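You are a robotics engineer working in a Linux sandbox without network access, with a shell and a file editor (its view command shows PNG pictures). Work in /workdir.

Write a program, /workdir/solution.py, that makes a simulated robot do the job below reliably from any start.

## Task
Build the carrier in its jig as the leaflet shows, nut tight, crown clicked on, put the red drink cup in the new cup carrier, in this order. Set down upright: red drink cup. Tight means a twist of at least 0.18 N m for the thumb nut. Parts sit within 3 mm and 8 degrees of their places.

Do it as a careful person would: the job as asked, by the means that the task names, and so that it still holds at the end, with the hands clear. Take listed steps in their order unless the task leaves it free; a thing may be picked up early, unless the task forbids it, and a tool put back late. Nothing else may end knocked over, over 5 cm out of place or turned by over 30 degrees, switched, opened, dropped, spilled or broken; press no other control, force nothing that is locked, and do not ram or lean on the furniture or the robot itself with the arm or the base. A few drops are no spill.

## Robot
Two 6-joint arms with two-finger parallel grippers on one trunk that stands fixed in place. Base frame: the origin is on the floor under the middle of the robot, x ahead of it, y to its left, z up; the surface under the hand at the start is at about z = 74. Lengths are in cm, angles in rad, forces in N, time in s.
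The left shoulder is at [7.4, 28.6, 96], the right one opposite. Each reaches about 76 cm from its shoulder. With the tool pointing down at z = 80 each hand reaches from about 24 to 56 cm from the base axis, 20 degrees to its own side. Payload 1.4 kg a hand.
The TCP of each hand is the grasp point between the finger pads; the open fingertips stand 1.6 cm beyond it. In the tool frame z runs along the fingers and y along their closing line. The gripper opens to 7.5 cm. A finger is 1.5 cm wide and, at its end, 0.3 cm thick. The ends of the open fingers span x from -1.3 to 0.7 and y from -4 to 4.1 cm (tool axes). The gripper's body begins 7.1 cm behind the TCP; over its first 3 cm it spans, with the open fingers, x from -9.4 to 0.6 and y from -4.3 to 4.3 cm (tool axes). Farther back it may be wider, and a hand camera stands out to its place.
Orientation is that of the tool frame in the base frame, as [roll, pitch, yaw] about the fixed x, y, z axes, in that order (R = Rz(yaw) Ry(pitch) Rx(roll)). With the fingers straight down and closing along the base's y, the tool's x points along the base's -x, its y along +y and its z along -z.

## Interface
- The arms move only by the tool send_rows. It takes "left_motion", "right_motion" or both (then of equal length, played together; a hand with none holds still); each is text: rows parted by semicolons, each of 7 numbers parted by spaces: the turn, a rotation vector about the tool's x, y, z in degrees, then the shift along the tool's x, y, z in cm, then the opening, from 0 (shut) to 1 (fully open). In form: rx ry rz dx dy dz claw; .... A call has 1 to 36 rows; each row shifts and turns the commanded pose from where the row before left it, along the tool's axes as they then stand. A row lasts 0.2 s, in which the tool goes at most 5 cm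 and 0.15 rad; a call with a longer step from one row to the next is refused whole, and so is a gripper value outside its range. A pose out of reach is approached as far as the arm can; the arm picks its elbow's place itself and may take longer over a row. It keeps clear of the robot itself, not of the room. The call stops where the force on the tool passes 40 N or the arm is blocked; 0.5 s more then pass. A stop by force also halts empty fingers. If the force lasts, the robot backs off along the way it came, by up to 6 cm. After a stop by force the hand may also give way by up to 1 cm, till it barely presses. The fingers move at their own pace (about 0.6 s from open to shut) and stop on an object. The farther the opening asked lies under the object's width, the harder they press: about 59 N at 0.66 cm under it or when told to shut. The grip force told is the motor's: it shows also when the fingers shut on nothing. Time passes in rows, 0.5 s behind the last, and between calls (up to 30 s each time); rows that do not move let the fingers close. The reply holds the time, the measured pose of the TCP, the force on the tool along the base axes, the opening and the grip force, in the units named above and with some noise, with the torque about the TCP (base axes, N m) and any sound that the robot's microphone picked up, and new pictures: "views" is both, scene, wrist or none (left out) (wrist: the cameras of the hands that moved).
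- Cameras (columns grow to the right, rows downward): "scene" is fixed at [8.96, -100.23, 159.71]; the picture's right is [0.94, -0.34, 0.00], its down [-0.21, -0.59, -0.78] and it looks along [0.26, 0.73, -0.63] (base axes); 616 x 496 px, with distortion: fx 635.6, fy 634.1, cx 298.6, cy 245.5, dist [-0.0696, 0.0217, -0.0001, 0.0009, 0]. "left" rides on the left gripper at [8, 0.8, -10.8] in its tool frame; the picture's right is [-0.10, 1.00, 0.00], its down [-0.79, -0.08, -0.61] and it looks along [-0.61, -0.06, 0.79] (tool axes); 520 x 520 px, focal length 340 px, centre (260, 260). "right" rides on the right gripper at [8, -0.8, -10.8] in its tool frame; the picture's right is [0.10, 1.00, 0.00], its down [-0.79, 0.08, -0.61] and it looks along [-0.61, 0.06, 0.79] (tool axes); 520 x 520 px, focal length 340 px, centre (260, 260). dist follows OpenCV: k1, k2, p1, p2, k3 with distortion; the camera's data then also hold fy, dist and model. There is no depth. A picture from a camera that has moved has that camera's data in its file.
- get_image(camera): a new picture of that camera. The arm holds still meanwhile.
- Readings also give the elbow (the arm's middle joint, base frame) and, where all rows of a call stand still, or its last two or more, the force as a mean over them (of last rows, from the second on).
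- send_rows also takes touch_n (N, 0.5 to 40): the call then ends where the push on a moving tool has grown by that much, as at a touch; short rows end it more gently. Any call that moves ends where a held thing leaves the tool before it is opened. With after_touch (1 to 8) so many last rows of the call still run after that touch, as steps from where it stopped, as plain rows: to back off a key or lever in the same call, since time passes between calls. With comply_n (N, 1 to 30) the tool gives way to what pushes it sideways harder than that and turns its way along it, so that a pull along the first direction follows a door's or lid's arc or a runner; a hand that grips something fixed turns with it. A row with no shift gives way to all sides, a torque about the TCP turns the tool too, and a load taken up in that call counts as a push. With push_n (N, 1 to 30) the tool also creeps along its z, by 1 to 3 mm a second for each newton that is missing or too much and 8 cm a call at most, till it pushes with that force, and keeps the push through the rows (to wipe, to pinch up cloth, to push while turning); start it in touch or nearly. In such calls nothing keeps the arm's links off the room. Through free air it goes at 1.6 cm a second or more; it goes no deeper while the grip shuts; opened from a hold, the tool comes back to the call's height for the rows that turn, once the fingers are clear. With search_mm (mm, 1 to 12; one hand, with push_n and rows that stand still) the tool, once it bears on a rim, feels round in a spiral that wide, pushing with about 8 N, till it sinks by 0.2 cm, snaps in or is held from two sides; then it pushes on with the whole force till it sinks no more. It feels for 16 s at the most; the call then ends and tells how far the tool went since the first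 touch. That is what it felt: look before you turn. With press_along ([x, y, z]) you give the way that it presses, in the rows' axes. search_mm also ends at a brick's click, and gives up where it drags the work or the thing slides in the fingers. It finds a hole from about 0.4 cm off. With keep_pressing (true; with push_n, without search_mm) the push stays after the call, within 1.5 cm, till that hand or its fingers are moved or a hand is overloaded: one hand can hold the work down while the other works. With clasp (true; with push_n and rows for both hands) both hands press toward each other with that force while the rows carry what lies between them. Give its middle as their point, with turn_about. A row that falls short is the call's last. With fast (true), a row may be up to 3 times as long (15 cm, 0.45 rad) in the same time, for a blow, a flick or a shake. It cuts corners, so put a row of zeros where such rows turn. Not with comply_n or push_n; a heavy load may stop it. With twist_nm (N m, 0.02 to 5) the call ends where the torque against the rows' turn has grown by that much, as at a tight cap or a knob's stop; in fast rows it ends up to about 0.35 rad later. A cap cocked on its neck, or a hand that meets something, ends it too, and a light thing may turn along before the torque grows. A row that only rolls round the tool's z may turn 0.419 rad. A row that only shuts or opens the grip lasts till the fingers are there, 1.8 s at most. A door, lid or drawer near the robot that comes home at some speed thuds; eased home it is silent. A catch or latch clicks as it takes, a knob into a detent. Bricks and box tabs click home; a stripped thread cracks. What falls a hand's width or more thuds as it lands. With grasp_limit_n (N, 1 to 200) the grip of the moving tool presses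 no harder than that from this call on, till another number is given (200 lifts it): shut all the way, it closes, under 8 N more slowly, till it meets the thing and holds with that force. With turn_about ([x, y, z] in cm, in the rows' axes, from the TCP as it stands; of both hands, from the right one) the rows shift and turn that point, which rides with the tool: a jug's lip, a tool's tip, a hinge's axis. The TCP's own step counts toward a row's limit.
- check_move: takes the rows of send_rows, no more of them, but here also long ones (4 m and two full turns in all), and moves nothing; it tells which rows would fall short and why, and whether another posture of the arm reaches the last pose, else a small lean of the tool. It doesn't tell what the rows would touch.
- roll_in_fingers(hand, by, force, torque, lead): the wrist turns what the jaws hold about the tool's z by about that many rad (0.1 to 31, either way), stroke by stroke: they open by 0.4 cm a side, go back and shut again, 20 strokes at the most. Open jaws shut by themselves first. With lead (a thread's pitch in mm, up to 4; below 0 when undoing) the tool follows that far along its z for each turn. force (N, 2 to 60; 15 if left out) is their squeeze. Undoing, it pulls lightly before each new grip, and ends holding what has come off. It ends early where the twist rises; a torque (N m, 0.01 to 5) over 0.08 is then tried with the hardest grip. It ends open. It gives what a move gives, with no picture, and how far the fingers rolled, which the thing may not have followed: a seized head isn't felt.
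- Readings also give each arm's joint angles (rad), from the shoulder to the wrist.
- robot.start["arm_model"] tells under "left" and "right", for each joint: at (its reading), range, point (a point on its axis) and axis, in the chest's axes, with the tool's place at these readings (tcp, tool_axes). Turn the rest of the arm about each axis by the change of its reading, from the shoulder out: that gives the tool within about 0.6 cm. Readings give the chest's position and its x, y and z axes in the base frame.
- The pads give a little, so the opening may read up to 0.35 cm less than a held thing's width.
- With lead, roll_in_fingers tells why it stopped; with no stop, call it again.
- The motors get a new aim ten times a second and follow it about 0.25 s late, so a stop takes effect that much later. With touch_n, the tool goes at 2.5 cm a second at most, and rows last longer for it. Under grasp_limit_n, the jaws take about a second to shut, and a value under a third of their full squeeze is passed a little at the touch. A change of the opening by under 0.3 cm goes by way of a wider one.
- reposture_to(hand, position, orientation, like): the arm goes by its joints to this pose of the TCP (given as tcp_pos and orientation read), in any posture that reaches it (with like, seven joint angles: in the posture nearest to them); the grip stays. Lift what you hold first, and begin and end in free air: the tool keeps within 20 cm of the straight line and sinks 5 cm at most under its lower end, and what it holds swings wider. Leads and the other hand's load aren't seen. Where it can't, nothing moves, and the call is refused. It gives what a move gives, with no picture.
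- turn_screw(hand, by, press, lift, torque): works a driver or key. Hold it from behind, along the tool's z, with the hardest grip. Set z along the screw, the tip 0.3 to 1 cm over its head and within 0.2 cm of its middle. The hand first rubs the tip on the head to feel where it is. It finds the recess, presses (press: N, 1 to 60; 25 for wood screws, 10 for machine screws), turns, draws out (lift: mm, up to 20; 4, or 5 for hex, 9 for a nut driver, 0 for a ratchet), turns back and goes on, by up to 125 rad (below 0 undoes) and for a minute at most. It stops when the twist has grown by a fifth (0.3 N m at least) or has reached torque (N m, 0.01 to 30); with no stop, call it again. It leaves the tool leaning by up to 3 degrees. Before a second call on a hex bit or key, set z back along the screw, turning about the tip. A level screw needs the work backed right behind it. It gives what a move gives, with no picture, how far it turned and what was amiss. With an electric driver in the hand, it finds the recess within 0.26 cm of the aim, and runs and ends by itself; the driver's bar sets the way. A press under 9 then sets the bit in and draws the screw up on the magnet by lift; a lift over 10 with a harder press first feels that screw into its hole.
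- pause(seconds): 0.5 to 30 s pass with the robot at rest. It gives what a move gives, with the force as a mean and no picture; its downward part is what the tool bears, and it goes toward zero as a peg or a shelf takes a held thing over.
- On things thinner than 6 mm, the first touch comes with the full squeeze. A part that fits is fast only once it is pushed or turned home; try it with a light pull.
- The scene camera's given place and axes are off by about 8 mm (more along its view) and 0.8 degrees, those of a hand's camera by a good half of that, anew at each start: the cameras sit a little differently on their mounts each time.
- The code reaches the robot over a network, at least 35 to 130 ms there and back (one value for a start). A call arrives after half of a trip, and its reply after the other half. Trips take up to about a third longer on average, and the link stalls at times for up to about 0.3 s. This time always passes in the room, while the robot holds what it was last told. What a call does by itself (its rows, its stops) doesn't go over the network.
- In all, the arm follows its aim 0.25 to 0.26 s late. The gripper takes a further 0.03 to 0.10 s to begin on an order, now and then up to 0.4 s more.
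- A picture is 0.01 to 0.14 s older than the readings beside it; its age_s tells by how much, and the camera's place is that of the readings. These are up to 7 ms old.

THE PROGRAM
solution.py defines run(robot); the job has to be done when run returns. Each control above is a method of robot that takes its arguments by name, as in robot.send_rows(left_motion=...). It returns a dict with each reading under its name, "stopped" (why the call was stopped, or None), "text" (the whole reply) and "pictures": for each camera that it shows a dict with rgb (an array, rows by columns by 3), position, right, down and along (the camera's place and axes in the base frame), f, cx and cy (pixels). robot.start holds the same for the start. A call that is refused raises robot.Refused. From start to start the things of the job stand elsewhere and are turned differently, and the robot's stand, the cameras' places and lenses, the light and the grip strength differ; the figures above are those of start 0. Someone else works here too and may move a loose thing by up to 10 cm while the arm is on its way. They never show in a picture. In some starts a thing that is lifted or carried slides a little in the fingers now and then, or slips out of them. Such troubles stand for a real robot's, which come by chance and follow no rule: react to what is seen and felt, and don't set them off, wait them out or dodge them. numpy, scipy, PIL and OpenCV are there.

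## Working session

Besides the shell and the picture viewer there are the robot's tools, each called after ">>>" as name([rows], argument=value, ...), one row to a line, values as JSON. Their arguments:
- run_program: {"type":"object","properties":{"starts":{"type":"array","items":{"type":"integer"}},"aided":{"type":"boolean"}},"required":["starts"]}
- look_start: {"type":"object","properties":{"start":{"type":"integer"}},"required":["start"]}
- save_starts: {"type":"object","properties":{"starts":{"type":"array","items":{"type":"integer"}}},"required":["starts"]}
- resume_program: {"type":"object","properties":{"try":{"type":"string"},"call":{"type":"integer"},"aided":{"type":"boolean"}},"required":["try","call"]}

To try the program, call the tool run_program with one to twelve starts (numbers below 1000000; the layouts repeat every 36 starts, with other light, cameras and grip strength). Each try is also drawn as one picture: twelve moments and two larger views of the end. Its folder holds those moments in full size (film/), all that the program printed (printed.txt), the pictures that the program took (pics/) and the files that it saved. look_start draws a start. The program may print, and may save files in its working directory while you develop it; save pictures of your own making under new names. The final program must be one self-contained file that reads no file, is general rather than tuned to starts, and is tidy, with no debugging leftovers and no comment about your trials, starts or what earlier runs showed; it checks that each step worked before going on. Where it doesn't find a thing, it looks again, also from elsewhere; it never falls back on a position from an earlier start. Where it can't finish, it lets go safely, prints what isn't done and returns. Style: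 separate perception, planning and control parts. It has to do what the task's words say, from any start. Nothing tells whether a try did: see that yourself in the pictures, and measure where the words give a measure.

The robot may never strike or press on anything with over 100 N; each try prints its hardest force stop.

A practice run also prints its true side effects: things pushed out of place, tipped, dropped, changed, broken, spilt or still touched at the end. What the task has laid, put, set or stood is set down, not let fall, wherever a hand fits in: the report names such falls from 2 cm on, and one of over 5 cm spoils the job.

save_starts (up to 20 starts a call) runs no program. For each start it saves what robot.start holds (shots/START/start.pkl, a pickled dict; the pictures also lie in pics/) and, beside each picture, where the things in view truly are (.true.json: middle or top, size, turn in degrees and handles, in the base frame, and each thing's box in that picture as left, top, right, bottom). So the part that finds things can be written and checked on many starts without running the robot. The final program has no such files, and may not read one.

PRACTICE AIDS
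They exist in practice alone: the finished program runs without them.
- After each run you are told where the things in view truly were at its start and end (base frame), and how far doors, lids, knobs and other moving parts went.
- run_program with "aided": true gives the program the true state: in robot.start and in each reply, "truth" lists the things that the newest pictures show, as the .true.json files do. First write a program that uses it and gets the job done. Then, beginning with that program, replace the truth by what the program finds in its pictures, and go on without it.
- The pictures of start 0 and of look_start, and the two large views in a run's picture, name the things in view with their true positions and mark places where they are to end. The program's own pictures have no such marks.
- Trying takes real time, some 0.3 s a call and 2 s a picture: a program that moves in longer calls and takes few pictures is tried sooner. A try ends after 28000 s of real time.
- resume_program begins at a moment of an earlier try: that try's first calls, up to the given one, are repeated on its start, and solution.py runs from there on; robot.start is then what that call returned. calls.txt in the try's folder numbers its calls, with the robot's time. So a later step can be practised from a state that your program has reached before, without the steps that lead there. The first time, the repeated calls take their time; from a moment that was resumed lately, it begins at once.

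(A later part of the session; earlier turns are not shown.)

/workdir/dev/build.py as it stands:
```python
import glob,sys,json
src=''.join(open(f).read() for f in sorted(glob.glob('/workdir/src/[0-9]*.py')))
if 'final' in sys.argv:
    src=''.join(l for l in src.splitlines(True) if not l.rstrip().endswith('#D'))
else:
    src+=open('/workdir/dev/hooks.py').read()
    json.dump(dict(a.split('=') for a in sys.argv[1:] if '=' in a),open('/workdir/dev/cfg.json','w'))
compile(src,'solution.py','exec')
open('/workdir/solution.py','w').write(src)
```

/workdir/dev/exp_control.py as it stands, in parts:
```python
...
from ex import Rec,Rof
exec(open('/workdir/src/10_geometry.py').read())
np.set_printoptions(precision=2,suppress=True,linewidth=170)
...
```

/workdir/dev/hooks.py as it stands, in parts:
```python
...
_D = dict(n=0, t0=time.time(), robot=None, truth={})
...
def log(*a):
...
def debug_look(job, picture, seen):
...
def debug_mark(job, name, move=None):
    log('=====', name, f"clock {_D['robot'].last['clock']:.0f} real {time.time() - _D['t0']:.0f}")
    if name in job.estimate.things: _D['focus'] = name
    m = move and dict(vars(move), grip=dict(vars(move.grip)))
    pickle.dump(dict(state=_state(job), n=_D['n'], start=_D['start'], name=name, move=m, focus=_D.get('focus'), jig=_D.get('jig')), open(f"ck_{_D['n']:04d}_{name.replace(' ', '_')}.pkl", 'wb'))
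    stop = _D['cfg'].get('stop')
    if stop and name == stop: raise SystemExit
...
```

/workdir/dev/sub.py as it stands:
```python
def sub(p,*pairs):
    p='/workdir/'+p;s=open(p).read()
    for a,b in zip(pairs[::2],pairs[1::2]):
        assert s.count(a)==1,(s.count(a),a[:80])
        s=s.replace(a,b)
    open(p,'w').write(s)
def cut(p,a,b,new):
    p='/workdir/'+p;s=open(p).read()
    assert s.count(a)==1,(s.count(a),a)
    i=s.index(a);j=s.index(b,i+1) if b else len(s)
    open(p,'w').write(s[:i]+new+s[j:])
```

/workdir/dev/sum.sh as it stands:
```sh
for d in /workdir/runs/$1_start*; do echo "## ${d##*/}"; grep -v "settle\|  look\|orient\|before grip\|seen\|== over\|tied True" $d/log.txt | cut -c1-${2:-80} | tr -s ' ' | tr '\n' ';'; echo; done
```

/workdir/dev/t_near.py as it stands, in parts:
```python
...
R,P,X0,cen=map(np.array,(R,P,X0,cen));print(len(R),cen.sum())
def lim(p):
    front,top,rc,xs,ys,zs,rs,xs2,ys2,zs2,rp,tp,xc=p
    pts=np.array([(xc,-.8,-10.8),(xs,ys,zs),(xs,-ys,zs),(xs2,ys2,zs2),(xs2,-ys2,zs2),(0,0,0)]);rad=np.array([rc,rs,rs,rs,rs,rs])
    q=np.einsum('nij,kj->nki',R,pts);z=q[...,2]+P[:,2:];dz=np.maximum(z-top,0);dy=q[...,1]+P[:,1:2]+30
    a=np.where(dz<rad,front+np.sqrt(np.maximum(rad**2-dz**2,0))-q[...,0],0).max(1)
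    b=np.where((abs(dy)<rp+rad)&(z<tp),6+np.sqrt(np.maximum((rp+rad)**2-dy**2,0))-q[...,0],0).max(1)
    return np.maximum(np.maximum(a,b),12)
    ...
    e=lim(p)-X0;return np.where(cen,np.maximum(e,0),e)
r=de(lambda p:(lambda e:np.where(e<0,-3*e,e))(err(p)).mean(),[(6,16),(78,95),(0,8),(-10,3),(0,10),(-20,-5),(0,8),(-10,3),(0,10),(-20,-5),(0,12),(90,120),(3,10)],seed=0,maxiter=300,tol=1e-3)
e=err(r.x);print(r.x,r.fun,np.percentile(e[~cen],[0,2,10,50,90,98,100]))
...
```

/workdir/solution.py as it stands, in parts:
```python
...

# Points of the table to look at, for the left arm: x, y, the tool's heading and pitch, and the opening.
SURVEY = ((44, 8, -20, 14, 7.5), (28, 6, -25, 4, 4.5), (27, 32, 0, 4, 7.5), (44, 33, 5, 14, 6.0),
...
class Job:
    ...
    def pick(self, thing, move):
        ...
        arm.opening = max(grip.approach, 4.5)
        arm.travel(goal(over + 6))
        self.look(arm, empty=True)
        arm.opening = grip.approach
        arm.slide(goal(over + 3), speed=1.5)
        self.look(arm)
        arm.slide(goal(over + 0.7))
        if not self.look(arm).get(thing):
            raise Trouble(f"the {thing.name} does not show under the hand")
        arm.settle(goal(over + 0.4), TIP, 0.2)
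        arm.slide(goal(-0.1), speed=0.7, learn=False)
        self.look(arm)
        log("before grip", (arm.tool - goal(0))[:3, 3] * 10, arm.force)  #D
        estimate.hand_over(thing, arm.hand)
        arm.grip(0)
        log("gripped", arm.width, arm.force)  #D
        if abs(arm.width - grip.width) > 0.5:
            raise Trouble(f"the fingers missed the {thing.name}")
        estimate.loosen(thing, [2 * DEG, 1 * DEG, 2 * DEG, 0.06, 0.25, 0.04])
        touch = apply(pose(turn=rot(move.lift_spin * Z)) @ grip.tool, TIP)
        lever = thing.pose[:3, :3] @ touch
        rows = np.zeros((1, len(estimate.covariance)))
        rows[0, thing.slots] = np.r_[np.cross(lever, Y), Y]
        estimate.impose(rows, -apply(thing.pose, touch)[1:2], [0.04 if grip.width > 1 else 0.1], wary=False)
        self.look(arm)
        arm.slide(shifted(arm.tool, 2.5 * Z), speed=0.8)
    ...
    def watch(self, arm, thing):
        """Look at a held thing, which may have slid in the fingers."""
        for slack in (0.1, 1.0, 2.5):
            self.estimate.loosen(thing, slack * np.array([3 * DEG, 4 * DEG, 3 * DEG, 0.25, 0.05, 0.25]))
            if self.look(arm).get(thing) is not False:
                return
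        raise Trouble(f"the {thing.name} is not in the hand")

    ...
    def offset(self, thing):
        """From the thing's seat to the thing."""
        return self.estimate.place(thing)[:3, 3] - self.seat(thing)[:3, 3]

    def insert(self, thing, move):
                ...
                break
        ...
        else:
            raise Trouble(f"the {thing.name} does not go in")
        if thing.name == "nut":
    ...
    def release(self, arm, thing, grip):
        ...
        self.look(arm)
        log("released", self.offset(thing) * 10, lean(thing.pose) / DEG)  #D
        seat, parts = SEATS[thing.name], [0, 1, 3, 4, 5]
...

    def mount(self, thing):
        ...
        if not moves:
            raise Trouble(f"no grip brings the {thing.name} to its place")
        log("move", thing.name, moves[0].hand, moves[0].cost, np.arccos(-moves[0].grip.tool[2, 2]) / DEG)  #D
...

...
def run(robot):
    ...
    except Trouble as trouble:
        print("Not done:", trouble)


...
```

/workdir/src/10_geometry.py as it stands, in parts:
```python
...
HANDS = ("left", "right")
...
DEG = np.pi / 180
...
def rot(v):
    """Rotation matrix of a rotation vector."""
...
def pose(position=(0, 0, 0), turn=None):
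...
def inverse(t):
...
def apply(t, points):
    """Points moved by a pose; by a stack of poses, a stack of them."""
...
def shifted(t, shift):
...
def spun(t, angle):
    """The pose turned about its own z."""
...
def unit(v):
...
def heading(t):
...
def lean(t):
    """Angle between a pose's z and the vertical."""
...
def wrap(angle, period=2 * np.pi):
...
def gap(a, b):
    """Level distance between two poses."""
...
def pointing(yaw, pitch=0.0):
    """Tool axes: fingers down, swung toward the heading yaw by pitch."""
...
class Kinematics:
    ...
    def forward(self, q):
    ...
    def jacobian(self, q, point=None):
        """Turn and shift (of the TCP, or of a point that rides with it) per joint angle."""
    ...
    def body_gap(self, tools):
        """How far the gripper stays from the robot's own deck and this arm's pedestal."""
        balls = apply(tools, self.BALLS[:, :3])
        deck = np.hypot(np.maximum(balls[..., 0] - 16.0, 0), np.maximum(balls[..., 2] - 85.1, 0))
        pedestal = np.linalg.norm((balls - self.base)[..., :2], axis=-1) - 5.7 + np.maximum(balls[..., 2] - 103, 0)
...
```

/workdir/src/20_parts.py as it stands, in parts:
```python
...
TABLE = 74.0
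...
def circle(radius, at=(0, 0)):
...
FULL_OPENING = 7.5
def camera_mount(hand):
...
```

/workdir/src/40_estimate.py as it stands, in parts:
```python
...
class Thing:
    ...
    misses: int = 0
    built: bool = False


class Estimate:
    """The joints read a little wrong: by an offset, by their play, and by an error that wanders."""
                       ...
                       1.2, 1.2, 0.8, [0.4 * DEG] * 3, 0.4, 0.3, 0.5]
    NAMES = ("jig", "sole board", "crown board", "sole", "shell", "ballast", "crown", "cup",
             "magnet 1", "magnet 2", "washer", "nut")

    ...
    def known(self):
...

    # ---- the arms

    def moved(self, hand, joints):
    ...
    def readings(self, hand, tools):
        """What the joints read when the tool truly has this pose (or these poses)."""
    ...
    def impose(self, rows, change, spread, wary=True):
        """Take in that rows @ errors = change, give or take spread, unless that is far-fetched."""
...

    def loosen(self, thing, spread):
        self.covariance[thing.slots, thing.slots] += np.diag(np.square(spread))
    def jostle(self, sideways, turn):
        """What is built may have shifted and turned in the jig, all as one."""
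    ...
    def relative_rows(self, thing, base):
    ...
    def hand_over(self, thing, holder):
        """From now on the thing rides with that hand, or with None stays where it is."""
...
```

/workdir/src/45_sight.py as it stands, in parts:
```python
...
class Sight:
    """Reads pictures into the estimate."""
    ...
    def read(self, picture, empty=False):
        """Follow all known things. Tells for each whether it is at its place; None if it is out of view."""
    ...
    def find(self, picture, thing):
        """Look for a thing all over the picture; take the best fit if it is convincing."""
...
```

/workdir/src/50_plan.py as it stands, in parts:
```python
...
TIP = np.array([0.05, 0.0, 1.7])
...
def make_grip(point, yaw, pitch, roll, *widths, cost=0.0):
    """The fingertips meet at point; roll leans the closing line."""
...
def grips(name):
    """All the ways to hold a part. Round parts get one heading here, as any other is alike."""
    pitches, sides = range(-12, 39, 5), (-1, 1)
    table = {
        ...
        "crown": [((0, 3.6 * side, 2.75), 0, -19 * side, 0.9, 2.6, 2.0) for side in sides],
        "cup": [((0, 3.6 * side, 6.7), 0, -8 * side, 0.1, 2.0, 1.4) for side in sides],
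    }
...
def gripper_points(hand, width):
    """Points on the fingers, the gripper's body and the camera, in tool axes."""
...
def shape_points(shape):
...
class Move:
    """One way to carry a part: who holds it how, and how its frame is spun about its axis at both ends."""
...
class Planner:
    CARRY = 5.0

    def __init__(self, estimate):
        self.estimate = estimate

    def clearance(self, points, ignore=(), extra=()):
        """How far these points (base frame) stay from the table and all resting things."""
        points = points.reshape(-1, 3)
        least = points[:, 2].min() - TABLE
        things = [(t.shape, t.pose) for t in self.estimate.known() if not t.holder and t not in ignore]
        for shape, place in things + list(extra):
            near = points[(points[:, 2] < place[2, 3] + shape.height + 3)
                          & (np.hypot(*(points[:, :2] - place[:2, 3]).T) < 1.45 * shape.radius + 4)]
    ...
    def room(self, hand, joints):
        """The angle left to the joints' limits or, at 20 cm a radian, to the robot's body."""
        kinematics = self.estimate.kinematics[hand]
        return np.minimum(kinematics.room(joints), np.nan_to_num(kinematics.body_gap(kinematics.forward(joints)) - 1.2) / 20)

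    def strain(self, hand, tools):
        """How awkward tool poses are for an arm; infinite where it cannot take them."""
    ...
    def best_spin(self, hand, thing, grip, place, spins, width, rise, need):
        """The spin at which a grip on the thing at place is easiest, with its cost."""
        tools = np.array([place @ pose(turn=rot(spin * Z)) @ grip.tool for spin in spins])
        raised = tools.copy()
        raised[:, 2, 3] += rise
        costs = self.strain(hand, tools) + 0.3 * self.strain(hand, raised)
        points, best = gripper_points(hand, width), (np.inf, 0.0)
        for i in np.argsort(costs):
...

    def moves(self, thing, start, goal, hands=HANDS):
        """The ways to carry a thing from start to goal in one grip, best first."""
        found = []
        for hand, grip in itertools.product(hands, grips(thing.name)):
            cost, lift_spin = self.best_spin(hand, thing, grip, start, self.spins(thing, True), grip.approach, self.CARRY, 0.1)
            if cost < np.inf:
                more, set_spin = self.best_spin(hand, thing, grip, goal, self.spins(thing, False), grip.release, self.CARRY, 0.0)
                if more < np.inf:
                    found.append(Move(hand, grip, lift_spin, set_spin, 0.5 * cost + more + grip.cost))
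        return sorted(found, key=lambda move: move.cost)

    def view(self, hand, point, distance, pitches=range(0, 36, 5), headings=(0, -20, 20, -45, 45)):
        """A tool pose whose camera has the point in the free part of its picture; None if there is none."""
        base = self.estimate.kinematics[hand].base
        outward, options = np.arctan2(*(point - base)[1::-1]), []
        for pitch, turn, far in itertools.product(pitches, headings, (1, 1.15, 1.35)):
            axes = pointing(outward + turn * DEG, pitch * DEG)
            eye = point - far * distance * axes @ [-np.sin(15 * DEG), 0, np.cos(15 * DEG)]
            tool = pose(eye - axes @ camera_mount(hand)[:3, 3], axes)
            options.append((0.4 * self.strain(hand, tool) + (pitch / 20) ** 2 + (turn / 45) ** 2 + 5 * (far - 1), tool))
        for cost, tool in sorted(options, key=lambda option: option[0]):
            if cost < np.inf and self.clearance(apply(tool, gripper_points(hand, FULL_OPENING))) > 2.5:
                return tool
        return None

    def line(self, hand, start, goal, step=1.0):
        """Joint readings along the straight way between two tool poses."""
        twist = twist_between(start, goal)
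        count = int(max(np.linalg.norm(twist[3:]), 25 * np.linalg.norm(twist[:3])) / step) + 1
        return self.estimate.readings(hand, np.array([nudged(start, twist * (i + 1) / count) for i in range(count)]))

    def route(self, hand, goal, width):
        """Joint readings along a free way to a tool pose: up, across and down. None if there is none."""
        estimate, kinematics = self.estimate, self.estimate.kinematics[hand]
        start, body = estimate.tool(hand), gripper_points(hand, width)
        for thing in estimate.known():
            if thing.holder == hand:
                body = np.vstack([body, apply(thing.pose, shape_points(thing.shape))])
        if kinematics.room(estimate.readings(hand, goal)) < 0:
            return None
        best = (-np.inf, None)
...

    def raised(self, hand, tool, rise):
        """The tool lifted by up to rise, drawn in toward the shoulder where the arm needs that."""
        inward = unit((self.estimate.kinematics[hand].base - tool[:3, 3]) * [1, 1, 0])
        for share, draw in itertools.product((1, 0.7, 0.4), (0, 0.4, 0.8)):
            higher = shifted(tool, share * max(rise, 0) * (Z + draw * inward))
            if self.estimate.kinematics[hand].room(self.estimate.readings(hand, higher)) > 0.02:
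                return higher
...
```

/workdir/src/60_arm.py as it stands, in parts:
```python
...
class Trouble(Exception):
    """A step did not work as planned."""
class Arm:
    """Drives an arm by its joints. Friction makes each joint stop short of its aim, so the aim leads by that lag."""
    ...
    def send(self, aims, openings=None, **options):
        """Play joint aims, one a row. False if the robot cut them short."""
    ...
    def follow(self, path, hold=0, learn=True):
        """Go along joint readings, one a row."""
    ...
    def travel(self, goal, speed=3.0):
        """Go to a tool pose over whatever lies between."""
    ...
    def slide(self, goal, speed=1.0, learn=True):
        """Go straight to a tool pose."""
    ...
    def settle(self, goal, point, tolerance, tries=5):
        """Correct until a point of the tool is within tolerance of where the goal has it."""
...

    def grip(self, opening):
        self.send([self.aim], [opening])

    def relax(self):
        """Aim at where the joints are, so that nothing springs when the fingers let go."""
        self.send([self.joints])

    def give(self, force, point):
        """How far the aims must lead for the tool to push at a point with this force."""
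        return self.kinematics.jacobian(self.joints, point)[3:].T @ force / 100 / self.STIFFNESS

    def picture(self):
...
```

```bash
cd /workdir/dev; python3 - <<'E'
from sub import *
sub('src/50_plan.py',
'''    pitches, sides = range(-12, 39, 5), (-1, 1)''','''    pitches, sides = range(-27, 39, 5), (-1, 1)''',
'''-8 * side, 0.1, 2.0, 1.4)''','''-8 * side, 0.2, 3.0, 2.4)''',
'''        tools = np.array([place @ pose(turn=rot(spin * Z)) @ grip.tool for spin in spins])
        raised = tools.copy()
        raised[:, 2, 3] += rise
        costs = self.strain(hand, tools) + 0.3 * self.strain(hand, raised)
''','''        tools = np.array([spun(place, spin) @ grip.tool for spin in spins])
        costs = self.strain(hand, tools) + 0.15 * sum(self.strain(hand, shifted(tools, share * rise * Z)) for share in (0.5, 1))
''',
'''    CARRY = 5.0

''','''    RISE = 6.0

''')
cut('src/50_plan.py','    def moves(self','    def view(self','''    def moves(self, thing, start, goal, hands=HANDS):
        """The ways to carry a thing from start to goal in one grip, best first."""
        found = []
        for hand, grip in itertools.product(hands, grips(thing.name)):
            cost, lift_spin = self.best_spin(hand, thing, grip, start, self.spins(thing, True), grip.approach, self.RISE, 0.1)
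            if cost < np.inf:
                more, set_spin = self.best_spin(hand, thing, grip, goal, self.spins(thing, False), grip.release, self.RISE, 0.0)
                if more < np.inf:
                    found.append(Move(hand, grip, lift_spin, set_spin, 0.5 * cost + more + grip.cost))
        return sorted(found, key=lambda move: move.cost)

    def free_spots(self, thing, near):
        """Level places on the table between the robot and the jig's far side, roomiest and nearest first."""
        spots, reach = [], thing.shape.radius + 1.0
        ring = np.vstack([np.c_[circle(radius).points[::3], np.full(len(circle(radius).points[::3]), 0.6)]
                          for radius in (0.4 * reach, reach)])
        for x, y in itertools.product(np.arange(25, self.estimate["jig"].pose[0, 3] + 3, 2.0), np.arange(-40, 41, 2.0)):
            place = pose((x, y, TABLE), rot(heading(thing.pose) * Z))
            room = self.clearance(apply(place, ring), [thing], table=False)
            if room > 0.5:
                spots.append((gap(place, near) + 4 * max(3 - room, 0), len(spots), place))
        return [place for *_, place in sorted(spots)]

    def relay(self, thing, goal):
        """A move to a place on the table from which another grip or hand takes the thing to its goal."""
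        options, tried = [], []
        for place in self.free_spots(thing, pose((36, goal[1, 3] / 2 + thing.pose[1, 3] / 4, TABLE))):
            if len(tried) < 10 and len(options) < 3 and all(gap(place, other) > 5 for other in [thing.pose, *tried]):
                tried.append(place)
                first = self.moves(thing, thing.pose, place)
                second = first and self.moves(thing, place, goal)
                if second:
                    options.append((first[0].cost + second[0].cost, len(options), first[0], place))
        return min(options)[2:] if options else None

    def stroke(self, place, height):
        """A move that turns the fingertips clockwise about the vertical, at a height over a place."""
        found = []
        for hand, pitch, half in itertools.product(HANDS, range(0, 31, 2), (50 * DEG, 35 * DEG)):
            grip = make_grip(height * Z, 0, pitch, 0, 2.6, 4.2, 4.2)
            outward = np.arctan2(*(place[:3, 3] - self.estimate.kinematics[hand].base)[1::-1])
            tools = np.array([pose(place[:3, 3] + rise * Z, rot((outward + share * half) * Z)) @ grip.tool
                              for rise in (0, 3) for share in (-1, 0, 1)])
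            cost = self.strain(hand, tools).mean() + (pitch / 10) ** 2 - half
            found.append(Move(hand, grip, outward + half, outward - half, cost))
        return min(found, key=lambda move: move.cost)

''')
sub('src/50_plan.py','''    def clearance(self, points, ignore=(), extra=()):
        """How far these points (base frame) stay from the table and all resting things."""
        points = points.reshape(-1, 3)
        least = points[:, 2].min() - TABLE
        things = [(t.shape, t.pose) for t in self.estimate.known() if not t.holder and t not in ignore]
        for shape, place in things + list(extra):
''','''    def clearance(self, points, ignore=(), table=True):
        """How far these points (base frame) stay from the table and all resting things."""
        points = points.reshape(-1, 3)
        least = points[:, 2].min() - TABLE if table else 9.0
        for shape, place in [(t.shape, t.pose) for t in self.estimate.known() if not t.holder and t not in ignore]:
''')
cut('src/50_plan.py','    def route(self','    def raised','''    def across(self, hand, first, last, load):
        """Joint readings from one tool pose to another: by the joints, but with no dip and no tipping of the load."""
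        estimate = self.estimate
        ends = estimate.readings(hand, np.array([first, last]))
        shares = np.linspace(0, 1, int(np.ptp(ends, axis=0).max() / 0.025) + 2)[:, None]
        plain = ends[0] + shares * (ends[1] - ends[0])
        tools = estimate.tool(hand, plain)
        if load:
            axes = unit((first @ load.pose)[:3, 2] * (1 - shares) + (last @ load.pose)[:3, 2] * shares)
            for tool, axis in zip(tools, axes):
                tool[:3, :3] = rot(np.cross((tool @ load.pose)[:3, 2], axis)) @ tool[:3, :3]
        tools[:, 2, 3] = np.maximum(tools[:, 2, 3], first[2, 3] + shares[:, 0] * (last[2, 3] - first[2, 3]))
        level = estimate.readings(hand, tools)
        for share in (1, 0.5, 0):
            joints = plain + share * np.nan_to_num(level - plain)
            if (self.room(hand, joints) > -0.02).all() and abs(np.diff(joints, axis=0)).max() < 0.12:
                return joints
        return None

    def route(self, hand, goal, width):
        """Joint readings along a free way to a tool pose: up, across and down. None if there is none."""
        estimate = self.estimate
        start, body = estimate.tool(hand), gripper_points(hand, width)
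        load = estimate.load(hand)
        if load:
            body = np.vstack([body, apply(load.pose, shape_points(load.shape))])
        if self.room(hand, estimate.readings(hand, goal)) < -0.02:
            return None
        best = (-np.inf, None)
        floors = [apply(end, body)[:, 2].min() for end in (start, goal)]
        wanted = min(1.5, *(0.8 * self.clearance(apply(end, body)) for end in (start, goal)))
        low = [0, 3.5, 5, 6.5, 8] if load or gap(start, goal) < 6 else []
        for level in TABLE + np.array(low + [10, 12, 15, 7, 0]):
            ends = [self.raised(hand, end, level - floor) for end, floor in zip((start, goal), floors)]
            across = self.across(hand, *ends, load)
            if across is None:
                continue
            tools, count = estimate.tool(hand, across), len(across)
            if load and load.name == "cup" and max(map(lean, tools @ load.pose)) > 16 * DEG:
                continue
            room = min(self.clearance(apply(tools[::2], body)),
                       self.clearance(apply(tools[count // 4:1 - count // 4 or None:2], body)) - (count > 8) * 0.5)
            path = np.vstack([self.line(hand, start, ends[0]), across, self.line(hand, ends[1], goal)])
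            if np.isfinite(path).all() and room > best[0]:
                best = room, path
            if best[0] >= wanted:
                break
        return best[1] if best[0] > min(0.3, wanted) - 1e-3 else None

''')
sub('src/50_plan.py','''            if self.estimate.kinematics[hand].room(self.estimate.readings(hand, higher)) > 0.02:''','''            if self.room(hand, self.estimate.readings(hand, higher)) > 0.02:''',
'''itertools.product((1, 0.7, 0.4), (0, 0.4, 0.8))''','''itertools.product((1, 0.7, 0.4), (0, 0.4, 0.8, -0.4, -0.8))''',
'''drawn in toward the shoulder where the arm needs that''','''drawn in or out where the arm needs that''')
sub('src/40_estimate.py','''    # ---- the arms
''','''    def load(self, hand):
        return next((thing for thing in self.known() if thing.holder == hand), None)

    # ---- the arms
''')
sub('src/60_arm.py','''    def grip(self, opening):
        self.send([self.aim], [opening])

    def relax(self):
        """Aim at where the joints are, so that nothing springs when the fingers let go."""
        self.send([self.joints])

    def give(self, force, point):
        """How far the aims must lead for the tool to push at a point with this force."""
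        return self.kinematics.jacobian(self.joints, point)[3:].T @ force / 100 / self.STIFFNESS
''','''    def grip(self, opening, force=200):
        self.send([self.aim], [opening], grasp_limit_n=force)

    def push(self, force):
        """Lean on the fingertips with this much more force, by aiming the springy joints beyond them."""
        tip = apply(self.kinematics.forward(self.joints), TIP)
        more = self.kinematics.jacobian(self.joints, tip)[3:].T @ force / 100 / self.STIFFNESS
        return self.send([self.aim + share * more for share in (0.25, 0.5, 0.75, 1, 1, 1)])
''')
E
cat > /workdir/src/70_job.py <<'E'


# ======================================================================================
# The job
# ======================================================================================

@dataclass
class Seat:
    """Where a part belongs on its base. Above that it is free of all from clear on, meets its guide
    at entry, and is let go at rest; play is its room to the sides."""
    base: str
    offset: tuple
    clear: float
    entry: float
    rest: float
    play: float


SEATS = {
    "sole": Seat("jig", (0, 0, 1.2), 0.8, 0.3, -0.2, 0.2),
    "ballast": Seat("sole", (0, 0, 0.4), 4.7, 2.25, -0.2, 0.075),
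    "magnet 1": Seat("ballast", (0, 2.61, 0), 1.0, 1.0, 0.1, 0.05),
    "magnet 2": Seat("ballast", (0, -2.61, 0), 1.0, 1.0, 0.1, 0.05),
    "shell": Seat("sole", (0, 0, 0.4), 4.7, 2.45, -0.2, 0.04),
    "washer": Seat("sole", (0, 0, 2.9), 2.2, 2.2, 0.2, 0.05),
    "nut": Seat("sole", (0, 0, 3.4), 1.7, 1.7, 0.6, 0.05),
    "crown": Seat("shell", (0, 0, 2.5), 2.2, 1.5, 0.0, 0.09),
    "cup": Seat("crown", (0, 0, 2.6), 1.0, 1.0, -0.2, 0.3),
}

# Points of the table to look at, for the left arm: x, y, the tool's heading and pitch, and the opening.
SURVEY = ((44, 8, -20, 14, 7.5), (28, 6, -25, 4, 4.5), (27, 32, 0, 4, 7.5), (44, 33, 5, 14, 6.0),
          (60, 36, 8, 25, 7.5), (59, 12, -15, 25, 7.5), (36, 44, 20, 8, 7.5), (53, 46, 20, 22, 7.5))


class Job:
    def __init__(self, robot):
        self.estimate = Estimate(robot.start)
        self.sight, self.planner = Sight(self.estimate), Planner(self.estimate)
        self.arms = {hand: Arm(robot, self.estimate, self.planner, hand) for hand in HANDS}
        self.parked = {hand: False for hand in HANDS}
        self.done = []

    # ---- looking

    def use(self, hand):
        """The arm, with any other one out of its way."""
        for other, side in zip(HANDS, (1, -1)):
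            if other != hand and not self.parked[other]:
                self.arms[other].travel(pose((24, 44 * side, 100), pointing(0.6 * side, 0.1)), speed=4.0)
                self.parked[other] = True
        if hand:
            self.parked[hand] = False
            return self.arms[hand]

    def look(self, arm, empty=False):
        picture = arm.picture()
        seen = self.sight.read(picture, empty)
        for thing, there in seen.items():
            if there is False and not (thing.built or thing.holder) and thing.misses > min(thing.sightings - 1, 2):
                log("lost", thing.name)  #D
                self.estimate.forget(thing)
        for thing in self.estimate.things.values():
            if thing.pose is None:
                seen[thing] = self.sight.find(picture, thing)
        debug_look(self, picture, seen)  #D
        return seen

    def survey(self, things):
        """Look over the table until these things are known."""
        for hand, side in zip(HANDS, (1, -1)):
            for count, (x, y, yaw, pitch, opening) in enumerate(SURVEY):
                missing = [thing for thing in things if thing.pose is None]
                mine = [thing for thing in missing if len(things) == 1 or
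                        (thing.name in ("cup", "crown", "nut", "washer", "crown board")) == (hand == "right")]
                if not mine and (count >= 4 or len(things) == 1):
                    break
                arm, axes = self.use(hand), pointing(side * yaw * DEG, pitch * DEG)
                eye = np.array([x, side * y, TABLE + 1]) - 39 * axes @ [-np.sin(13 * DEG), 0, np.cos(13 * DEG)]
                arm.opening = opening
                arm.travel(pose(eye - axes @ camera_mount(hand)[:3, 3], axes), speed=4.0)
                self.look(arm, empty=True)

    def inspect(self, point, distance, headings=(0, -20, 20, -45, 45)):
        """Look at a point with the hand on its side, or else the other. None if neither can."""
        hands = sorted(HANDS, key=lambda hand: np.linalg.norm(point - self.arms[hand].kinematics.base) + 8 * self.parked[hand])
        for hand in hands:
            view = self.planner.view(hand, point, distance, headings=headings)
            if view is not None:
                arm = self.use(hand)
                arm.opening = FULL_OPENING
                arm.travel(view, speed=4.0)
                return self.look(arm, empty=True)
        return None

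    def locate(self, thing):
        """Find a thing again: around where it was, then all over the table."""
        if thing.last is not None:
            for distance, shift, headings in ((32, (0, 0), (0, -20, 20)), (28, (-9, 0), (0, -20, 20)),
                                              (28, (2, 8), (-45, -20)), (28, (2, -8), (45, 20))):
                if thing.pose is None:
                    self.inspect(np.r_[thing.last[:2, 3] + shift, TABLE + 2], distance, headings)
        if thing.pose is None:
            self.survey([thing])
        if thing.pose is None:
            raise Trouble(f"the {thing.name} is nowhere to be seen")

    # ---- picking up

    def seat(self, thing):
        seat = SEATS[thing.name]
        return self.estimate[seat.base].pose @ pose(seat.offset)

    def pick(self, thing, move):
        arm, grip, estimate = self.use(move.hand), move.grip, self.estimate
        planned = thing.pose

        def goal(rise):
            return shifted(spun(thing.pose, move.lift_spin) @ grip.tool, rise * Z)

        def confirm(empty=False):
            there = self.look(arm, empty).get(thing)
            if there is False and thing.pose is not None:
                there = self.look(arm).get(thing)
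            if thing.pose is not None and there is False:
                estimate.forget(thing)
            if thing.pose is None or gap(thing.pose, planned) > 1.5 or \
                    np.linalg.norm(np.cross(thing.pose[:3, 2], planned[:3, 2])) > 0.3 or thing.sightings < 2:
                raise Trouble(f"the {thing.name} is not as it was")
            return there

        over = apply(thing.pose, shape_points(thing.shape))[:, 2].max() - apply(goal(0), TIP)[2]
        arm.opening = max(grip.approach, 4.5)
        arm.travel(self.planner.raised(arm.hand, goal(over), 6))
        confirm(empty=True)
        arm.opening = grip.approach
        arm.slide(goal(over + 3), speed=1.5)
        confirm()
        arm.slide(goal(over + 0.7))
        if not confirm():
            estimate.forget(thing)
            raise Trouble(f"the {thing.name} does not show under the hand")
        arm.settle(goal(over + 0.4), TIP, 0.2)
        arm.slide(goal(-0.1), speed=0.7, learn=False)
        confirm()
        log("before grip", (arm.tool - goal(0))[:3, 3] * 10, arm.force)  #D
        estimate.hand_over(thing, arm.hand)
        arm.grip(0)
        log("gripped", arm.width, arm.force)  #D
        if abs(arm.width - grip.width) > 0.5:
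            estimate.forget(thing)
            raise Trouble(f"the fingers missed the {thing.name}")
        estimate.loosen(thing, [2 * DEG, 1 * DEG, 2 * DEG, 0.06, 0.25, 0.04])
        touch = apply(spun(np.eye(4), move.lift_spin) @ grip.tool, TIP)
        lever = thing.pose[:3, :3] @ touch
        rows = np.zeros((1, len(estimate.covariance)))
        rows[0, thing.slots] = np.r_[np.cross(lever, Y), Y]
        estimate.impose(rows, -apply(thing.pose, touch)[1:2], [0.04 if grip.width > 1 else 0.1], wary=False)
        self.look(arm)
        arm.slide(shifted(arm.tool, 2.5 * Z), speed=0.8)
        self.watch(arm, thing)

    def watch(self, arm, thing):
        """Look at a held thing, which may have slid in the fingers."""
        for slack in (0.1, 1.0, 2.5):
            self.estimate.loosen(thing, slack * np.array([3 * DEG, 4 * DEG, 3 * DEG, 0.25, 0.05, 0.25]))
            if self.look(arm).get(thing) is not False:
                return
        raise Trouble(f"the {thing.name} is not in the hand")

    # ---- setting down

    def offset(self, thing):
        """From the thing's seat to the thing."""
        return self.estimate.place(thing)[:3, 3] - self.seat(thing)[:3, 3]

    def holding(self, thing, move, place, rise):
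        """The tool's pose at which the held thing is level and by rise over a place."""
        turn = heading(spun(place, move.set_spin) @ move.grip.tool @ thing.pose)
        if thing.shape.period:
            turn -= wrap(turn - heading(place), thing.shape.period)
        return pose(place[:3, 3] + rise * Z, rot(turn * Z)) @ inverse(thing.pose)

    def insert(self, thing, move):
        arm, seat, estimate = self.arms[move.hand], SEATS[thing.name], self.estimate

        def goal(rise, aside=0.0):
            return shifted(self.holding(thing, move, self.seat(thing), rise), aside)

        arm.travel(self.planner.raised(arm.hand, goal(seat.clear + 1.0), 2.5), speed=1.5 if thing.name == "cup" else 2.5)
        self.watch(arm, thing)
        arm.slide(goal(seat.clear + 1.0))
        self.watch(arm, thing)
        debug_mark(self, "over " + thing.name, move)  #D
        for attempt in range(10):
            aside = (attempt > 2) * 0.04 * attempt ** 0.7 * rot(2.4 * attempt * Z) @ X
            arm.slide(goal(seat.entry + 0.35, aside), speed=0.7)
            self.watch(arm, thing)
            arm.settle(goal(seat.entry + 0.3, aside), thing.pose[:3, 3], 0.5 * seat.play + 0.03)
            log("hover", self.offset(thing) * 10, arm.force)  #D
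            arm.slide(goal(seat.entry - 0.6, aside), speed=0.4, learn=False)
            log("lowered", self.offset(thing) * 10, arm.force)  #D
            estimate.jostle(0.08, 0.4 * DEG)
            self.watch(arm, thing)
            log("seen", self.offset(thing) * 10)  #D
            if self.offset(thing)[2] < seat.entry - (0.25 if seat.entry > 0.5 else 0.13):
                break
            arm.slide(goal(seat.entry + 1.5))
        else:
            raise Trouble(f"the {thing.name} does not go in")
        arm.slide(goal(seat.rest), speed=0.5, learn=False)
        log("down", self.offset(thing) * 10, arm.force)  #D
        estimate.jostle(0.08, 0.4 * DEG)
        self.watch(arm, thing)
        log("seen", self.offset(thing) * 10)  #D
        thing.built = True
        estimate.jostle(0.06, 0.3 * DEG)
        self.release(arm, thing, move.grip)
        log("released", self.offset(thing) * 10, lean(thing.pose) / DEG)  #D
        if thing.name not in ("nut", "crown"):
            self.tie(thing)

    def release(self, arm, thing, grip):
        self.estimate.hand_over(thing, None)
        self.estimate.loosen(thing, [1 * DEG] * 3 + [0.08, 0.08, 0.2])
        arm.grip(grip.release)
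        over = apply(thing.pose, shape_points(thing.shape))[:, 2].max() - apply(arm.tool, TIP)[2]
        arm.slide(shifted(arm.tool, (over + 1.5) * Z), speed=0.8)
        arm.opening = FULL_OPENING
        arm.slide(self.planner.raised(arm.hand, arm.tool, 2), speed=0.8)
        self.look(arm)

    def tie(self, thing):
        """Take in that a thing sits on its seat."""
        seat, parts = SEATS[thing.name], [0, 1, 3, 4, 5]
        spread = np.array([0.3 * DEG, 0.3 * DEG, 0, 0.6 * seat.play, 0.6 * seat.play, 0.02])
        change = np.r_[np.cross(thing.pose[:3, 2], self.seat(thing)[:3, 2]), -self.offset(thing)]
        ok = self.estimate.impose(self.estimate.relative_rows(thing, self.estimate[seat.base])[parts], change[parts], spread[parts])
        log("tied", ok)  #D

    def set_down(self, thing, move, place):
        arm = self.arms[move.hand]
        arm.travel(self.holding(thing, move, place, 2.0), speed=1.5 if thing.name == "cup" else 2.5)
        self.watch(arm, thing)
        arm.slide(self.holding(thing, move, place, -0.2), speed=0.5, learn=False)
        self.release(arm, thing, move.grip)

    # ---- the steps

    def mount(self, thing):
        self.locate(thing)
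        moves = self.planner.moves(thing, thing.pose, self.seat(thing))
        if not moves:
            relay = self.planner.relay(thing, self.seat(thing))
            if not relay:
                raise Trouble(f"no grip brings the {thing.name} to its place")
            log("relay", relay[0].hand, relay[1][:3, 3])  #D
            self.pick(thing, relay[0])
            self.set_down(thing, *relay)
            return self.mount(thing)
        log("move", thing.name, moves[0].hand, moves[0].cost, np.arccos(-moves[0].grip.tool[2, 2]) / DEG)  #D
        self.pick(thing, moves[0])
        self.insert(thing, moves[0])

    def tighten(self, nut):
        """Run the nut down stroke by stroke; turn slowly near its seat, until the twist has grown by TWIST."""
        move = self.planner.stroke(self.seat(nut), 0.4)
        arm, estimate, idle = self.use(move.hand), self.estimate, []
        log("stroke", move.hand, move.cost, np.arccos(-move.grip.tool[2, 2]) / DEG, (move.lift_spin - move.set_spin) / DEG)  #D

        def goal(spin, rise=0.0):
            return pose(nut.pose[:3, 3] + rise * Z, rot(spin * Z)) @ move.grip.tool

        def turn(first, last):
            spins = np.linspace(first, last, int((first - last) / (7 * DEG)) + 2)[1:]
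            if not arm.follow(estimate.readings(arm.hand, np.array([goal(spin, -0.1) for spin in spins])), hold=1, learn=False):
                raise Trouble("the fingers came off the nut")
            return arm.torque[2] - (np.median(idle) if idle else 0.08)

        arm.opening = move.grip.approach
        arm.travel(goal(move.lift_spin, 2.5))
        self.look(arm)
        for _ in range(70):
            arm.slide(goal(move.lift_spin), speed=3.5)
            estimate.loosen(nut, [0.3 * DEG] * 3 + [0.03, 0.03, 0.05])
            estimate.jostle(0.1, 0.3 * DEG)
            self.look(arm)
            arm.settle(goal(move.lift_spin), TIP, 0.15, tries=2)
            height = self.offset(nut)[2]
            arm.grip(0, 20 if height > 0.12 else 200)
            log("stroke", self.offset(nut) * 10, arm.width, arm.force)  #D
            if height > 0.12:
                twist = turn(move.lift_spin, move.set_spin)
                idle.append(arm.torque[2])
                log("  twist", twist)  #D
            else:
                spin, twist, loaded = move.lift_spin, 0.0, 0.0
                while spin > move.set_spin and loaded < 20 * DEG and twist < TWIST:
                    step = 8 * DEG if twist < 0.07 else max((TWIST - twist) / 8, 1.5 * DEG)
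                    twist, spin, loaded = turn(spin, spin - step), spin - step, loaded + step * (twist >= 0.07)
                    log("  twist", spin / DEG, twist, (arm.aim - arm.joints)[5] / DEG, arm.width)  #D
            arm.grip(move.grip.release)
            if twist >= TWIST:
                break
        else:
            raise Trouble("the nut does not get tight")
        arm.slide(shifted(arm.tool, 3.5 * Z))
        self.look(arm)
        log("tight", self.offset(nut) * 10)  #D

    def click(self, crown):
        """Press the crown home with the shut fingertips on the floor of its pocket."""
        move = self.planner.stroke(self.seat(crown), 2.6)
        arm, spin = self.use(move.hand), (move.lift_spin + move.set_spin) / 2

        def goal(rise):
            return pose(crown.pose[:3, 3] + rise * Z, rot(spin * Z)) @ move.grip.tool

        arm.opening = 0
        arm.travel(goal(2.5))
        self.look(arm)
        arm.slide(goal(-0.3), speed=0.6, learn=False)
        aim = arm.aim
        for _ in range(6):
            arm.push(-5 * Z)
            log("push", arm.force, (arm.tool - goal(0))[:3, 3] * 10, arm.reply["text"][-100:].split("\n")[-1])  #D
        arm.send([arm.aim + share * (aim - arm.aim) for share in (0.25, 0.5, 0.75, 1)])
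        arm.slide(goal(2.5))
        arm.opening = FULL_OPENING
        self.estimate.loosen(crown, [2 * DEG, 2 * DEG, 0, 0.1, 0.1, 0.3])
        self.estimate.jostle(0.08, 0.4 * DEG)
        self.look(arm)
        log("clicked", self.offset(crown) * 10, lean(crown.pose) / DEG)  #D
        self.tie(crown)

    def recover(self):
        """After a mishap: empty the hands and lift them clear."""
        for arm in self.arms.values():
            if self.parked[arm.hand]:
                continue
            thing = self.estimate.load(arm.hand)
            if thing:
                self.estimate.forget(thing)
            arm.grip(min(arm.width + 1.5, FULL_OPENING))
            arm.slide(self.planner.raised(arm.hand, arm.tool, 6))

    def build(self):
        if not self.done:
            self.survey(list(self.estimate.things.values()))
            self.done.append("survey")
        steps = [(self.mount, name) for name in SEATS]
        steps.insert(7, (self.tighten, "nut"))
        steps.insert(9, (self.click, "crown"))
        for step, name in steps[len(self.done) - 1:]:
            debug_mark(self, name if step == self.mount else step.__name__)  #D
            for attempt in range(6):
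                try:
                    step(self.estimate[name])
                    break
                except Trouble as trouble:
                    log("TROUBLE", trouble)  #D
                    self.recover()
                    if attempt == 5:
                        raise
            self.done.append(name)
        self.use(None)


def run(robot):
    job = Job(robot)
    try:
        job.build()
    except Trouble as trouble:
        print("Not done:", trouble)
E
cd /workdir/dev; python3 - <<'E'
from sub import *
sub('src/70_job.py','''# Points of the table''','''TWIST = 0.35

# Points of the table''')
sub('src/40_estimate.py','''    built: bool = False
''','''    built: bool = False
    last: np.ndarray = None
''','''    def loosen(self''','''    def forget(self, thing):
        thing.last, thing.pose, thing.holder, thing.built = self.place(thing), None, None, False

    def loosen(self''')
sub('dev/hooks.py',"if name in job.estimate.things: _D['focus'] = name","if name in job.estimate.things: _D['focus'] = name\n    if name in ('tighten', 'click'): _D['focus'] = dict(tighten='nut', click='crown')[name]")
E
python3 t_plan.py 0 3 10 20 24 26 33; cd ..; python3 dev/build.py
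```

```text
 0 sol:l3/0.3 bal:l3/0.7 mag:l7/1.7 mag:l3/0.3 she:l3/0.2 was:r3/1.2 nut:r3/0.4 cro:r19/0.6 cup:r9/0.4 2s
 3 sol:l3/0.3 bal:l3/0.7 mag:NONE    mag:l7/1.2 she:l3/0.2 was:l3/1.3 nut:NONE    cro:r19/0.6 cup:r9/0.5 2s
10 sol:l8/0.5 bal:l3/0.9 mag:r7/1.1 mag:r7/1.7 she:l3/0.3 was:r3/1.2 nut:r3/0.2 cro:r19/0.6 cup:r9/0.3 2s
20 sol:l3/0.3 bal:l3/0.7 mag:r3/0.3 mag:l3/0.6 she:l3/0.2 was:r3/1.2 nut:l3/0.6 cro:r19/0.7 cup:r9/0.4 3s
24 sol:l28/2.1 bal:l7/3.5 mag:l7/2.2 mag:l23/3.7 she:l18/0.9 was:l23/3.7 nut:l23/1.6 cro:r21/0.8 cup:r34/2.6 2s
26 sol:l33/3.3 bal:NONE    mag:l28/3.6 mag:l38/7.6 she:l28/2.0 was:r23/3.6 nut:r23/1.5 cro:r19/0.6 cup:r20/1.2 2s
33 sol:l28/2.2 bal:l8/1.4 mag:l3/1.0 mag:l13/1.2 she:l23/1.3 was:l13/2.1 nut:l23/2.1 cro:l19/1.5 cup:NONE    2s
```

```bash
cd /workdir/dev; python3 - <<'E'
s=open('t_near.py').read()
s=s.replace("rp,tp,xc=p","rp,tp,xc,rf,rs2,rcp,bot=p").replace("[rc,rs,rs,rs,rs,rs]","[rc,rs,rs,rs2,rs2,rf]").replace("(90,120),(3,10)]","(90,120),(3,12),(0,4),(0,8),(0,1),(60,84)]").replace("dz=np.maximum(z-top,0)","dz=np.maximum(np.maximum(z-top,bot-z),0)").replace("maxiter=300","maxiter=900,popsize=20").replace("-3*e","-2*e")
s+='''
low=(P[:,2]<84)&~cen;print(np.percentile(e[low],[0,2,10,50,90,98,100]))
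for i in np.argsort(np.where(low,X0,99))[:10]: print(P[i][1:],X0[i],e[i].round(1),(R[i]@[0,0,1]),R[i][:,0])
'''
open('t_near.py','w').write(s)
E
time python3 t_near.py
```

```text
450 94
[ 16.    84.82   1.24  -2.24   2.52  -5.02   4.75  -7.68   3.8   -6.58   5.69 102.61   9.41   3.63   3.23   0.95  81.66] 1.0429628047733377 [-2.59 -1.36 -0.58  0.2   1.76  5.27 12.36]
[-0.79 88.37] 19.37 -2.6 [ 0.32  0.   -0.95] [ 0.19 -0.98  0.06]
[-18.31  88.66] 14.12 -2.0 [ 0.27  0.   -0.96] [-0.91  0.33 -0.26]
[-1.59 86.32] 20.87 -1.6 [ 0.16  0.   -0.99] [ 0.5  -0.86  0.08]
[-11.61  86.15] 20.87 -1.5 [-0.13  0.   -0.99] [ 0.22 -0.98 -0.03]
[-27.23  90.19] 16.37 -1.5 [-0.23  0.   -0.97] [-0.97  0.01  0.23]
[-34.52  95.02] 15.62 -1.5 [ 0.07  0.   -1.  ] [-0.88  0.47 -0.06]
[-1.24 -0.64 -0.37  0.24  1.67  5.39 12.36]
[-45.1   76.63] 13.37 5.3 [-0.33  0.   -0.94] [-0.77  0.58  0.27]
[-46.94  78.4 ] 14.12 12.4 [ 0.42  0.   -0.91] [0.14 0.99 0.07]
[-43.69  75.8 ] 14.12 4.2 [-0.26  0.   -0.97] [-0.88  0.4   0.24]
[-45.08  77.33] 14.12 7.8 [ 0.01  0.   -1.  ] [-0.5   0.87 -0.01]
[-42.93  79.58] 14.12 5.6 [-0.14  0.   -0.99] [-0.8   0.59  0.11]
[-41.27  77.66] 14.87 2.2 [-0.46  0.   -0.89] [-0.86  0.24  0.45]
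[-42.7   81.37] 14.87 4.7 [ 0.01  0.   -1.  ] [-0.91  0.41 -0.01]
[-40.56  79.38] 15.62 3.2 [-0.42  0.   -0.91] [-0.89  0.2   0.41]
[-45.54  82.57] 15.62 4.0 [ 0.03  0.   -1.  ] [-0.93  0.35 -0.02]
[-21.17  75.53] 15.62 1.4 [-0.26  0.   -0.96] [-0.96 -0.06  0.26]
real	1m34.511s
user	1m25.249s
sys	0m0.092s
```

```bash
cd /workdir/dev; python3 - <<'E'
from sub import *
cut('src/10_geometry.py','    BALLS = ','\n    def __init__','''    BALLS = np.array([(9.4, 0, -10.8, 1.3), (0, 0, 0, 3.6), (-7.7, 3.8, -6.6, 3.3), (-7.7, -3.8, -6.6, 3.3),
                      (-2.2, 2.5, -5, 4.8), (-2.2, -2.5, -5, 4.8)])
''')
sub('src/10_geometry.py','np.maximum(balls[..., 2] - 85.1, 0)','np.maximum(abs(balls[..., 2] - 83.4) - 1.7, 0)')
sub('src/50_plan.py','''at 20 cm a radian, to the robot's body."""''','''at 10 cm a radian, to the robot's body."""''',
'''np.nan_to_num(kinematics.body_gap(kinematics.forward(joints)) - 1.2) / 20)''','''np.nan_to_num(kinematics.body_gap(kinematics.forward(joints)) - self.margin) / 10)''',
'''        self.estimate = estimate

    def clearance''','''        self.estimate, self.margin = estimate, 0.3

    def clearance''')
E
python3 t_plan.py $(seq 0 35)
```

```text
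 0 sol:l3/0.3 bal:l3/0.7 mag:r8/0.6 mag:l3/0.3 she:l3/0.2 was:r3/1.2 nut:r3/0.3 cro:r19/0.6 cup:r9/0.4 3s
 1 sol:l8/0.4 bal:l3/0.6 mag:l3/0.8 mag:l3/0.3 she:l3/0.2 was:l3/1.3 nut:l3/0.2 cro:r21/0.6 cup:r20/1.4 3s
 2 sol:l13/0.6 bal:l3/0.7 mag:l3/0.9 mag:l3/0.3 she:l3/0.3 was:l3/1.3 nut:l3/0.2 cro:r19/0.6 cup:r20/1.5 3s
 3 sol:l3/0.3 bal:l3/0.7 mag:l27/4.1 mag:l2/0.7 she:l3/0.2 was:l3/1.2 nut:l7/0.9 cro:r19/0.6 cup:r9/0.5 2s
 4 sol:l13/0.6 bal:l8/1.0 mag:l3/1.0 mag:l13/1.3 she:l8/0.4 was:r23/3.7 nut:l13/0.5 cro:r21/0.6 cup:r24/1.4 2s
 5 sol:l13/0.6 bal:l8/1.2 mag:l3/0.9 mag:l13/1.0 she:l8/0.4 was:l23/3.6 nut:l13/0.5 cro:r21/0.7 cup:r24/1.4 2s
 6 sol:l8/0.5 bal:l3/0.9 mag:r13/0.7 mag:l13/0.7 she:l8/0.4 was:r8/1.6 nut:r8/0.4 cro:r19/0.6 cup:r11/0.5 2s
 7 sol:l18/1.1 bal:l8/1.2 mag:l3/0.9 mag:l13/1.0 she:l13/0.7 was:r23/3.7 nut:l13/0.5 cro:r21/0.7 cup:r24/1.5 2s
 8 sol:l18/0.9 bal:l2/2.2 mag:l3/1.5 mag:l18/2.4 she:l13/0.8 was:l13/2.9 nut:l13/1.1 cro:l19/1.0 cup:r39/3.5 2s
 9 sol:l3/0.4 bal:l3/0.6 mag:l3/0.9 mag:l3/0.4 she:l3/0.2 was:l3/2.1 nut:r13/0.9 cro:r19/0.6 cup:r15/0.8 3s
10 sol:l8/0.5 bal:l3/0.9 mag:r3/0.6 mag:r7/1.4 she:l3/0.3 was:r3/1.2 nut:r3/0.2 cro:r19/0.6 cup:r9/0.3 3s
11 sol:l13/1.0 bal:l13/1.8 mag:r8/0.4 mag:r3/0.9 she:l8/0.6 was:r3/1.2 nut:r3/0.4 cro:r19/0.6 cup:r9/0.4 3s
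12 sol:l3/0.3 bal:l3/0.6 mag:l3/0.9 mag:l3/0.4 she:l3/0.2 was:r13/2.3 nut:l3/0.2 cro:r19/0.6 cup:r11/0.7 5s
13 sol:l13/0.6 bal:l8/1.2 mag:l3/0.9 mag:l13/1.1 she:l8/0.4 was:l23/3.6 nut:l13/0.5 cro:r19/0.6 cup:r24/1.4 4s
14 sol:l13/0.6 bal:l8/1.1 mag:l3/1.0 mag:l13/1.0 she:l8/0.4 was:r23/3.7 nut:l13/0.5 cro:r21/0.6 cup:r24/1.5 4s
15 sol:l23/1.9 bal:l28/5.1 mag:r13/1.0 mag:r3/0.9 she:l18/1.1 was:r8/2.0 nut:r13/0.5 cro:r19/0.6 cup:r15/0.8 2s
16 sol:l23/1.9 bal:l28/5.1 mag:r13/1.1 mag:l28/4.6 she:l18/1.2 was:r8/2.0 nut:r13/0.5 cro:r19/0.6 cup:r11/0.6 2s
17 sol:l3/0.3 bal:l3/0.8 mag:l3/1.0 mag:l3/0.3 she:l3/0.2 was:l13/2.1 nut:l3/0.3 cro:r19/0.6 cup:r15/0.8 5s
18 sol:l23/1.9 bal:l28/5.0 mag:r13/1.0 mag:r3/1.6 she:l18/1.1 was:r8/2.0 nut:r13/0.6 cro:r19/0.6 cup:r11/0.6 4s
19 sol:l8/0.3 bal:l3/0.8 mag:l3/0.7 mag:l3/0.3 she:l3/0.2 was:l3/1.2 nut:l23/1.5 cro:l19/0.7 cup:r29/2.4 3s
20 sol:l3/0.3 bal:l3/0.7 mag:r3/0.3 mag:l3/0.3 she:l3/0.2 was:r3/1.2 nut:l3/0.3 cro:r19/0.6 cup:r9/0.4 3s
21 sol:l13/1.0 bal:l13/1.8 mag:r3/0.3 mag:l18/2.3 she:l8/0.5 was:r3/1.2 nut:r3/0.3 cro:r19/0.6 cup:r9/0.4 3s
22 sol:l8/0.5 bal:l3/0.7 mag:l3/0.7 mag:l3/0.3 she:l3/0.2 was:l3/1.3 nut:l3/0.2 cro:l19/1.1 cup:r39/3.5 2s
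23 sol:l18/0.9 bal:l2/2.2 mag:l3/1.5 mag:l18/2.4 she:l13/0.6 was:l13/2.8 nut:l13/1.1 cro:r19/1.7 cup:r39/3.5 2s
24 sol:l28/2.1 bal:l7/3.5 mag:l7/2.2 mag:l23/3.7 she:l18/0.9 was:l23/3.7 nut:l23/1.6 cro:r21/0.8 cup:r34/2.6 2s
25 sol:l8/0.5 bal:r3/0.7 mag:l3/1.1 mag:l13/0.7 she:l8/0.3 was:r8/1.6 nut:r8/0.4 cro:r19/0.6 cup:r11/0.5 3s
26 sol:l33/3.3 bal:NONE    mag:l28/3.6 mag:l38/7.6 she:l28/2.0 was:r23/3.6 nut:r23/1.5 cro:r19/0.6 cup:r20/1.2 2s
27 sol:l3/0.3 bal:l3/0.8 mag:l3/0.9 mag:l3/0.4 she:l3/0.3 was:l13/2.3 nut:l3/0.3 cro:r19/0.6 cup:r11/0.7 5s
28 sol:l3/0.3 bal:l3/0.8 mag:l3/1.0 mag:l3/0.4 she:l3/0.2 was:l3/1.7 nut:l13/0.5 cro:r19/0.6 cup:r11/0.7 3s
29 sol:l3/0.2 bal:l3/0.8 mag:l3/0.8 mag:l3/0.3 she:l3/0.2 was:l3/1.3 nut:l23/1.5 cro:r21/0.6 cup:r20/1.4 4s
30 sol:l13/0.5 bal:l3/0.9 mag:l3/0.7 mag:l3/0.3 she:l8/0.4 was:l13/2.3 nut:l23/2.0 cro:r30/2.0 cup:l34/2.7 4s
31 sol:l23/1.4 bal:l7/3.4 mag:l7/2.1 mag:l23/3.6 she:l23/1.4 was:l23/3.9 nut:l23/1.6 cro:r21/1.0 cup:r34/2.6 3s
32 sol:l23/1.4 bal:l7/3.3 mag:l7/2.2 mag:r28/3.6 she:l18/1.0 was:l23/3.8 nut:r33/3.7 cro:r21/0.9 cup:r34/2.6 3s
33 sol:l28/2.2 bal:l8/1.4 mag:l3/1.0 mag:l13/1.2 she:l23/1.3 was:l13/2.1 nut:l23/2.1 cro:l19/1.5 cup:NONE    4s
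34 sol:l13/0.6 bal:l8/1.3 mag:l3/0.9 mag:l13/1.0 she:l8/0.5 was:l2/3.4 nut:r23/1.6 cro:r21/0.6 cup:r24/1.4 4s
35 sol:l23/1.9 bal:l28/5.0 mag:r13/1.0 she:l18/1.1 was:r8/2.0 nut:r13/0.5 cro:r19/0.6 cup:r11/0.6 4s
```

```bash
cd /workdir; python3 dev/build.py
```

```text
(no output)
```

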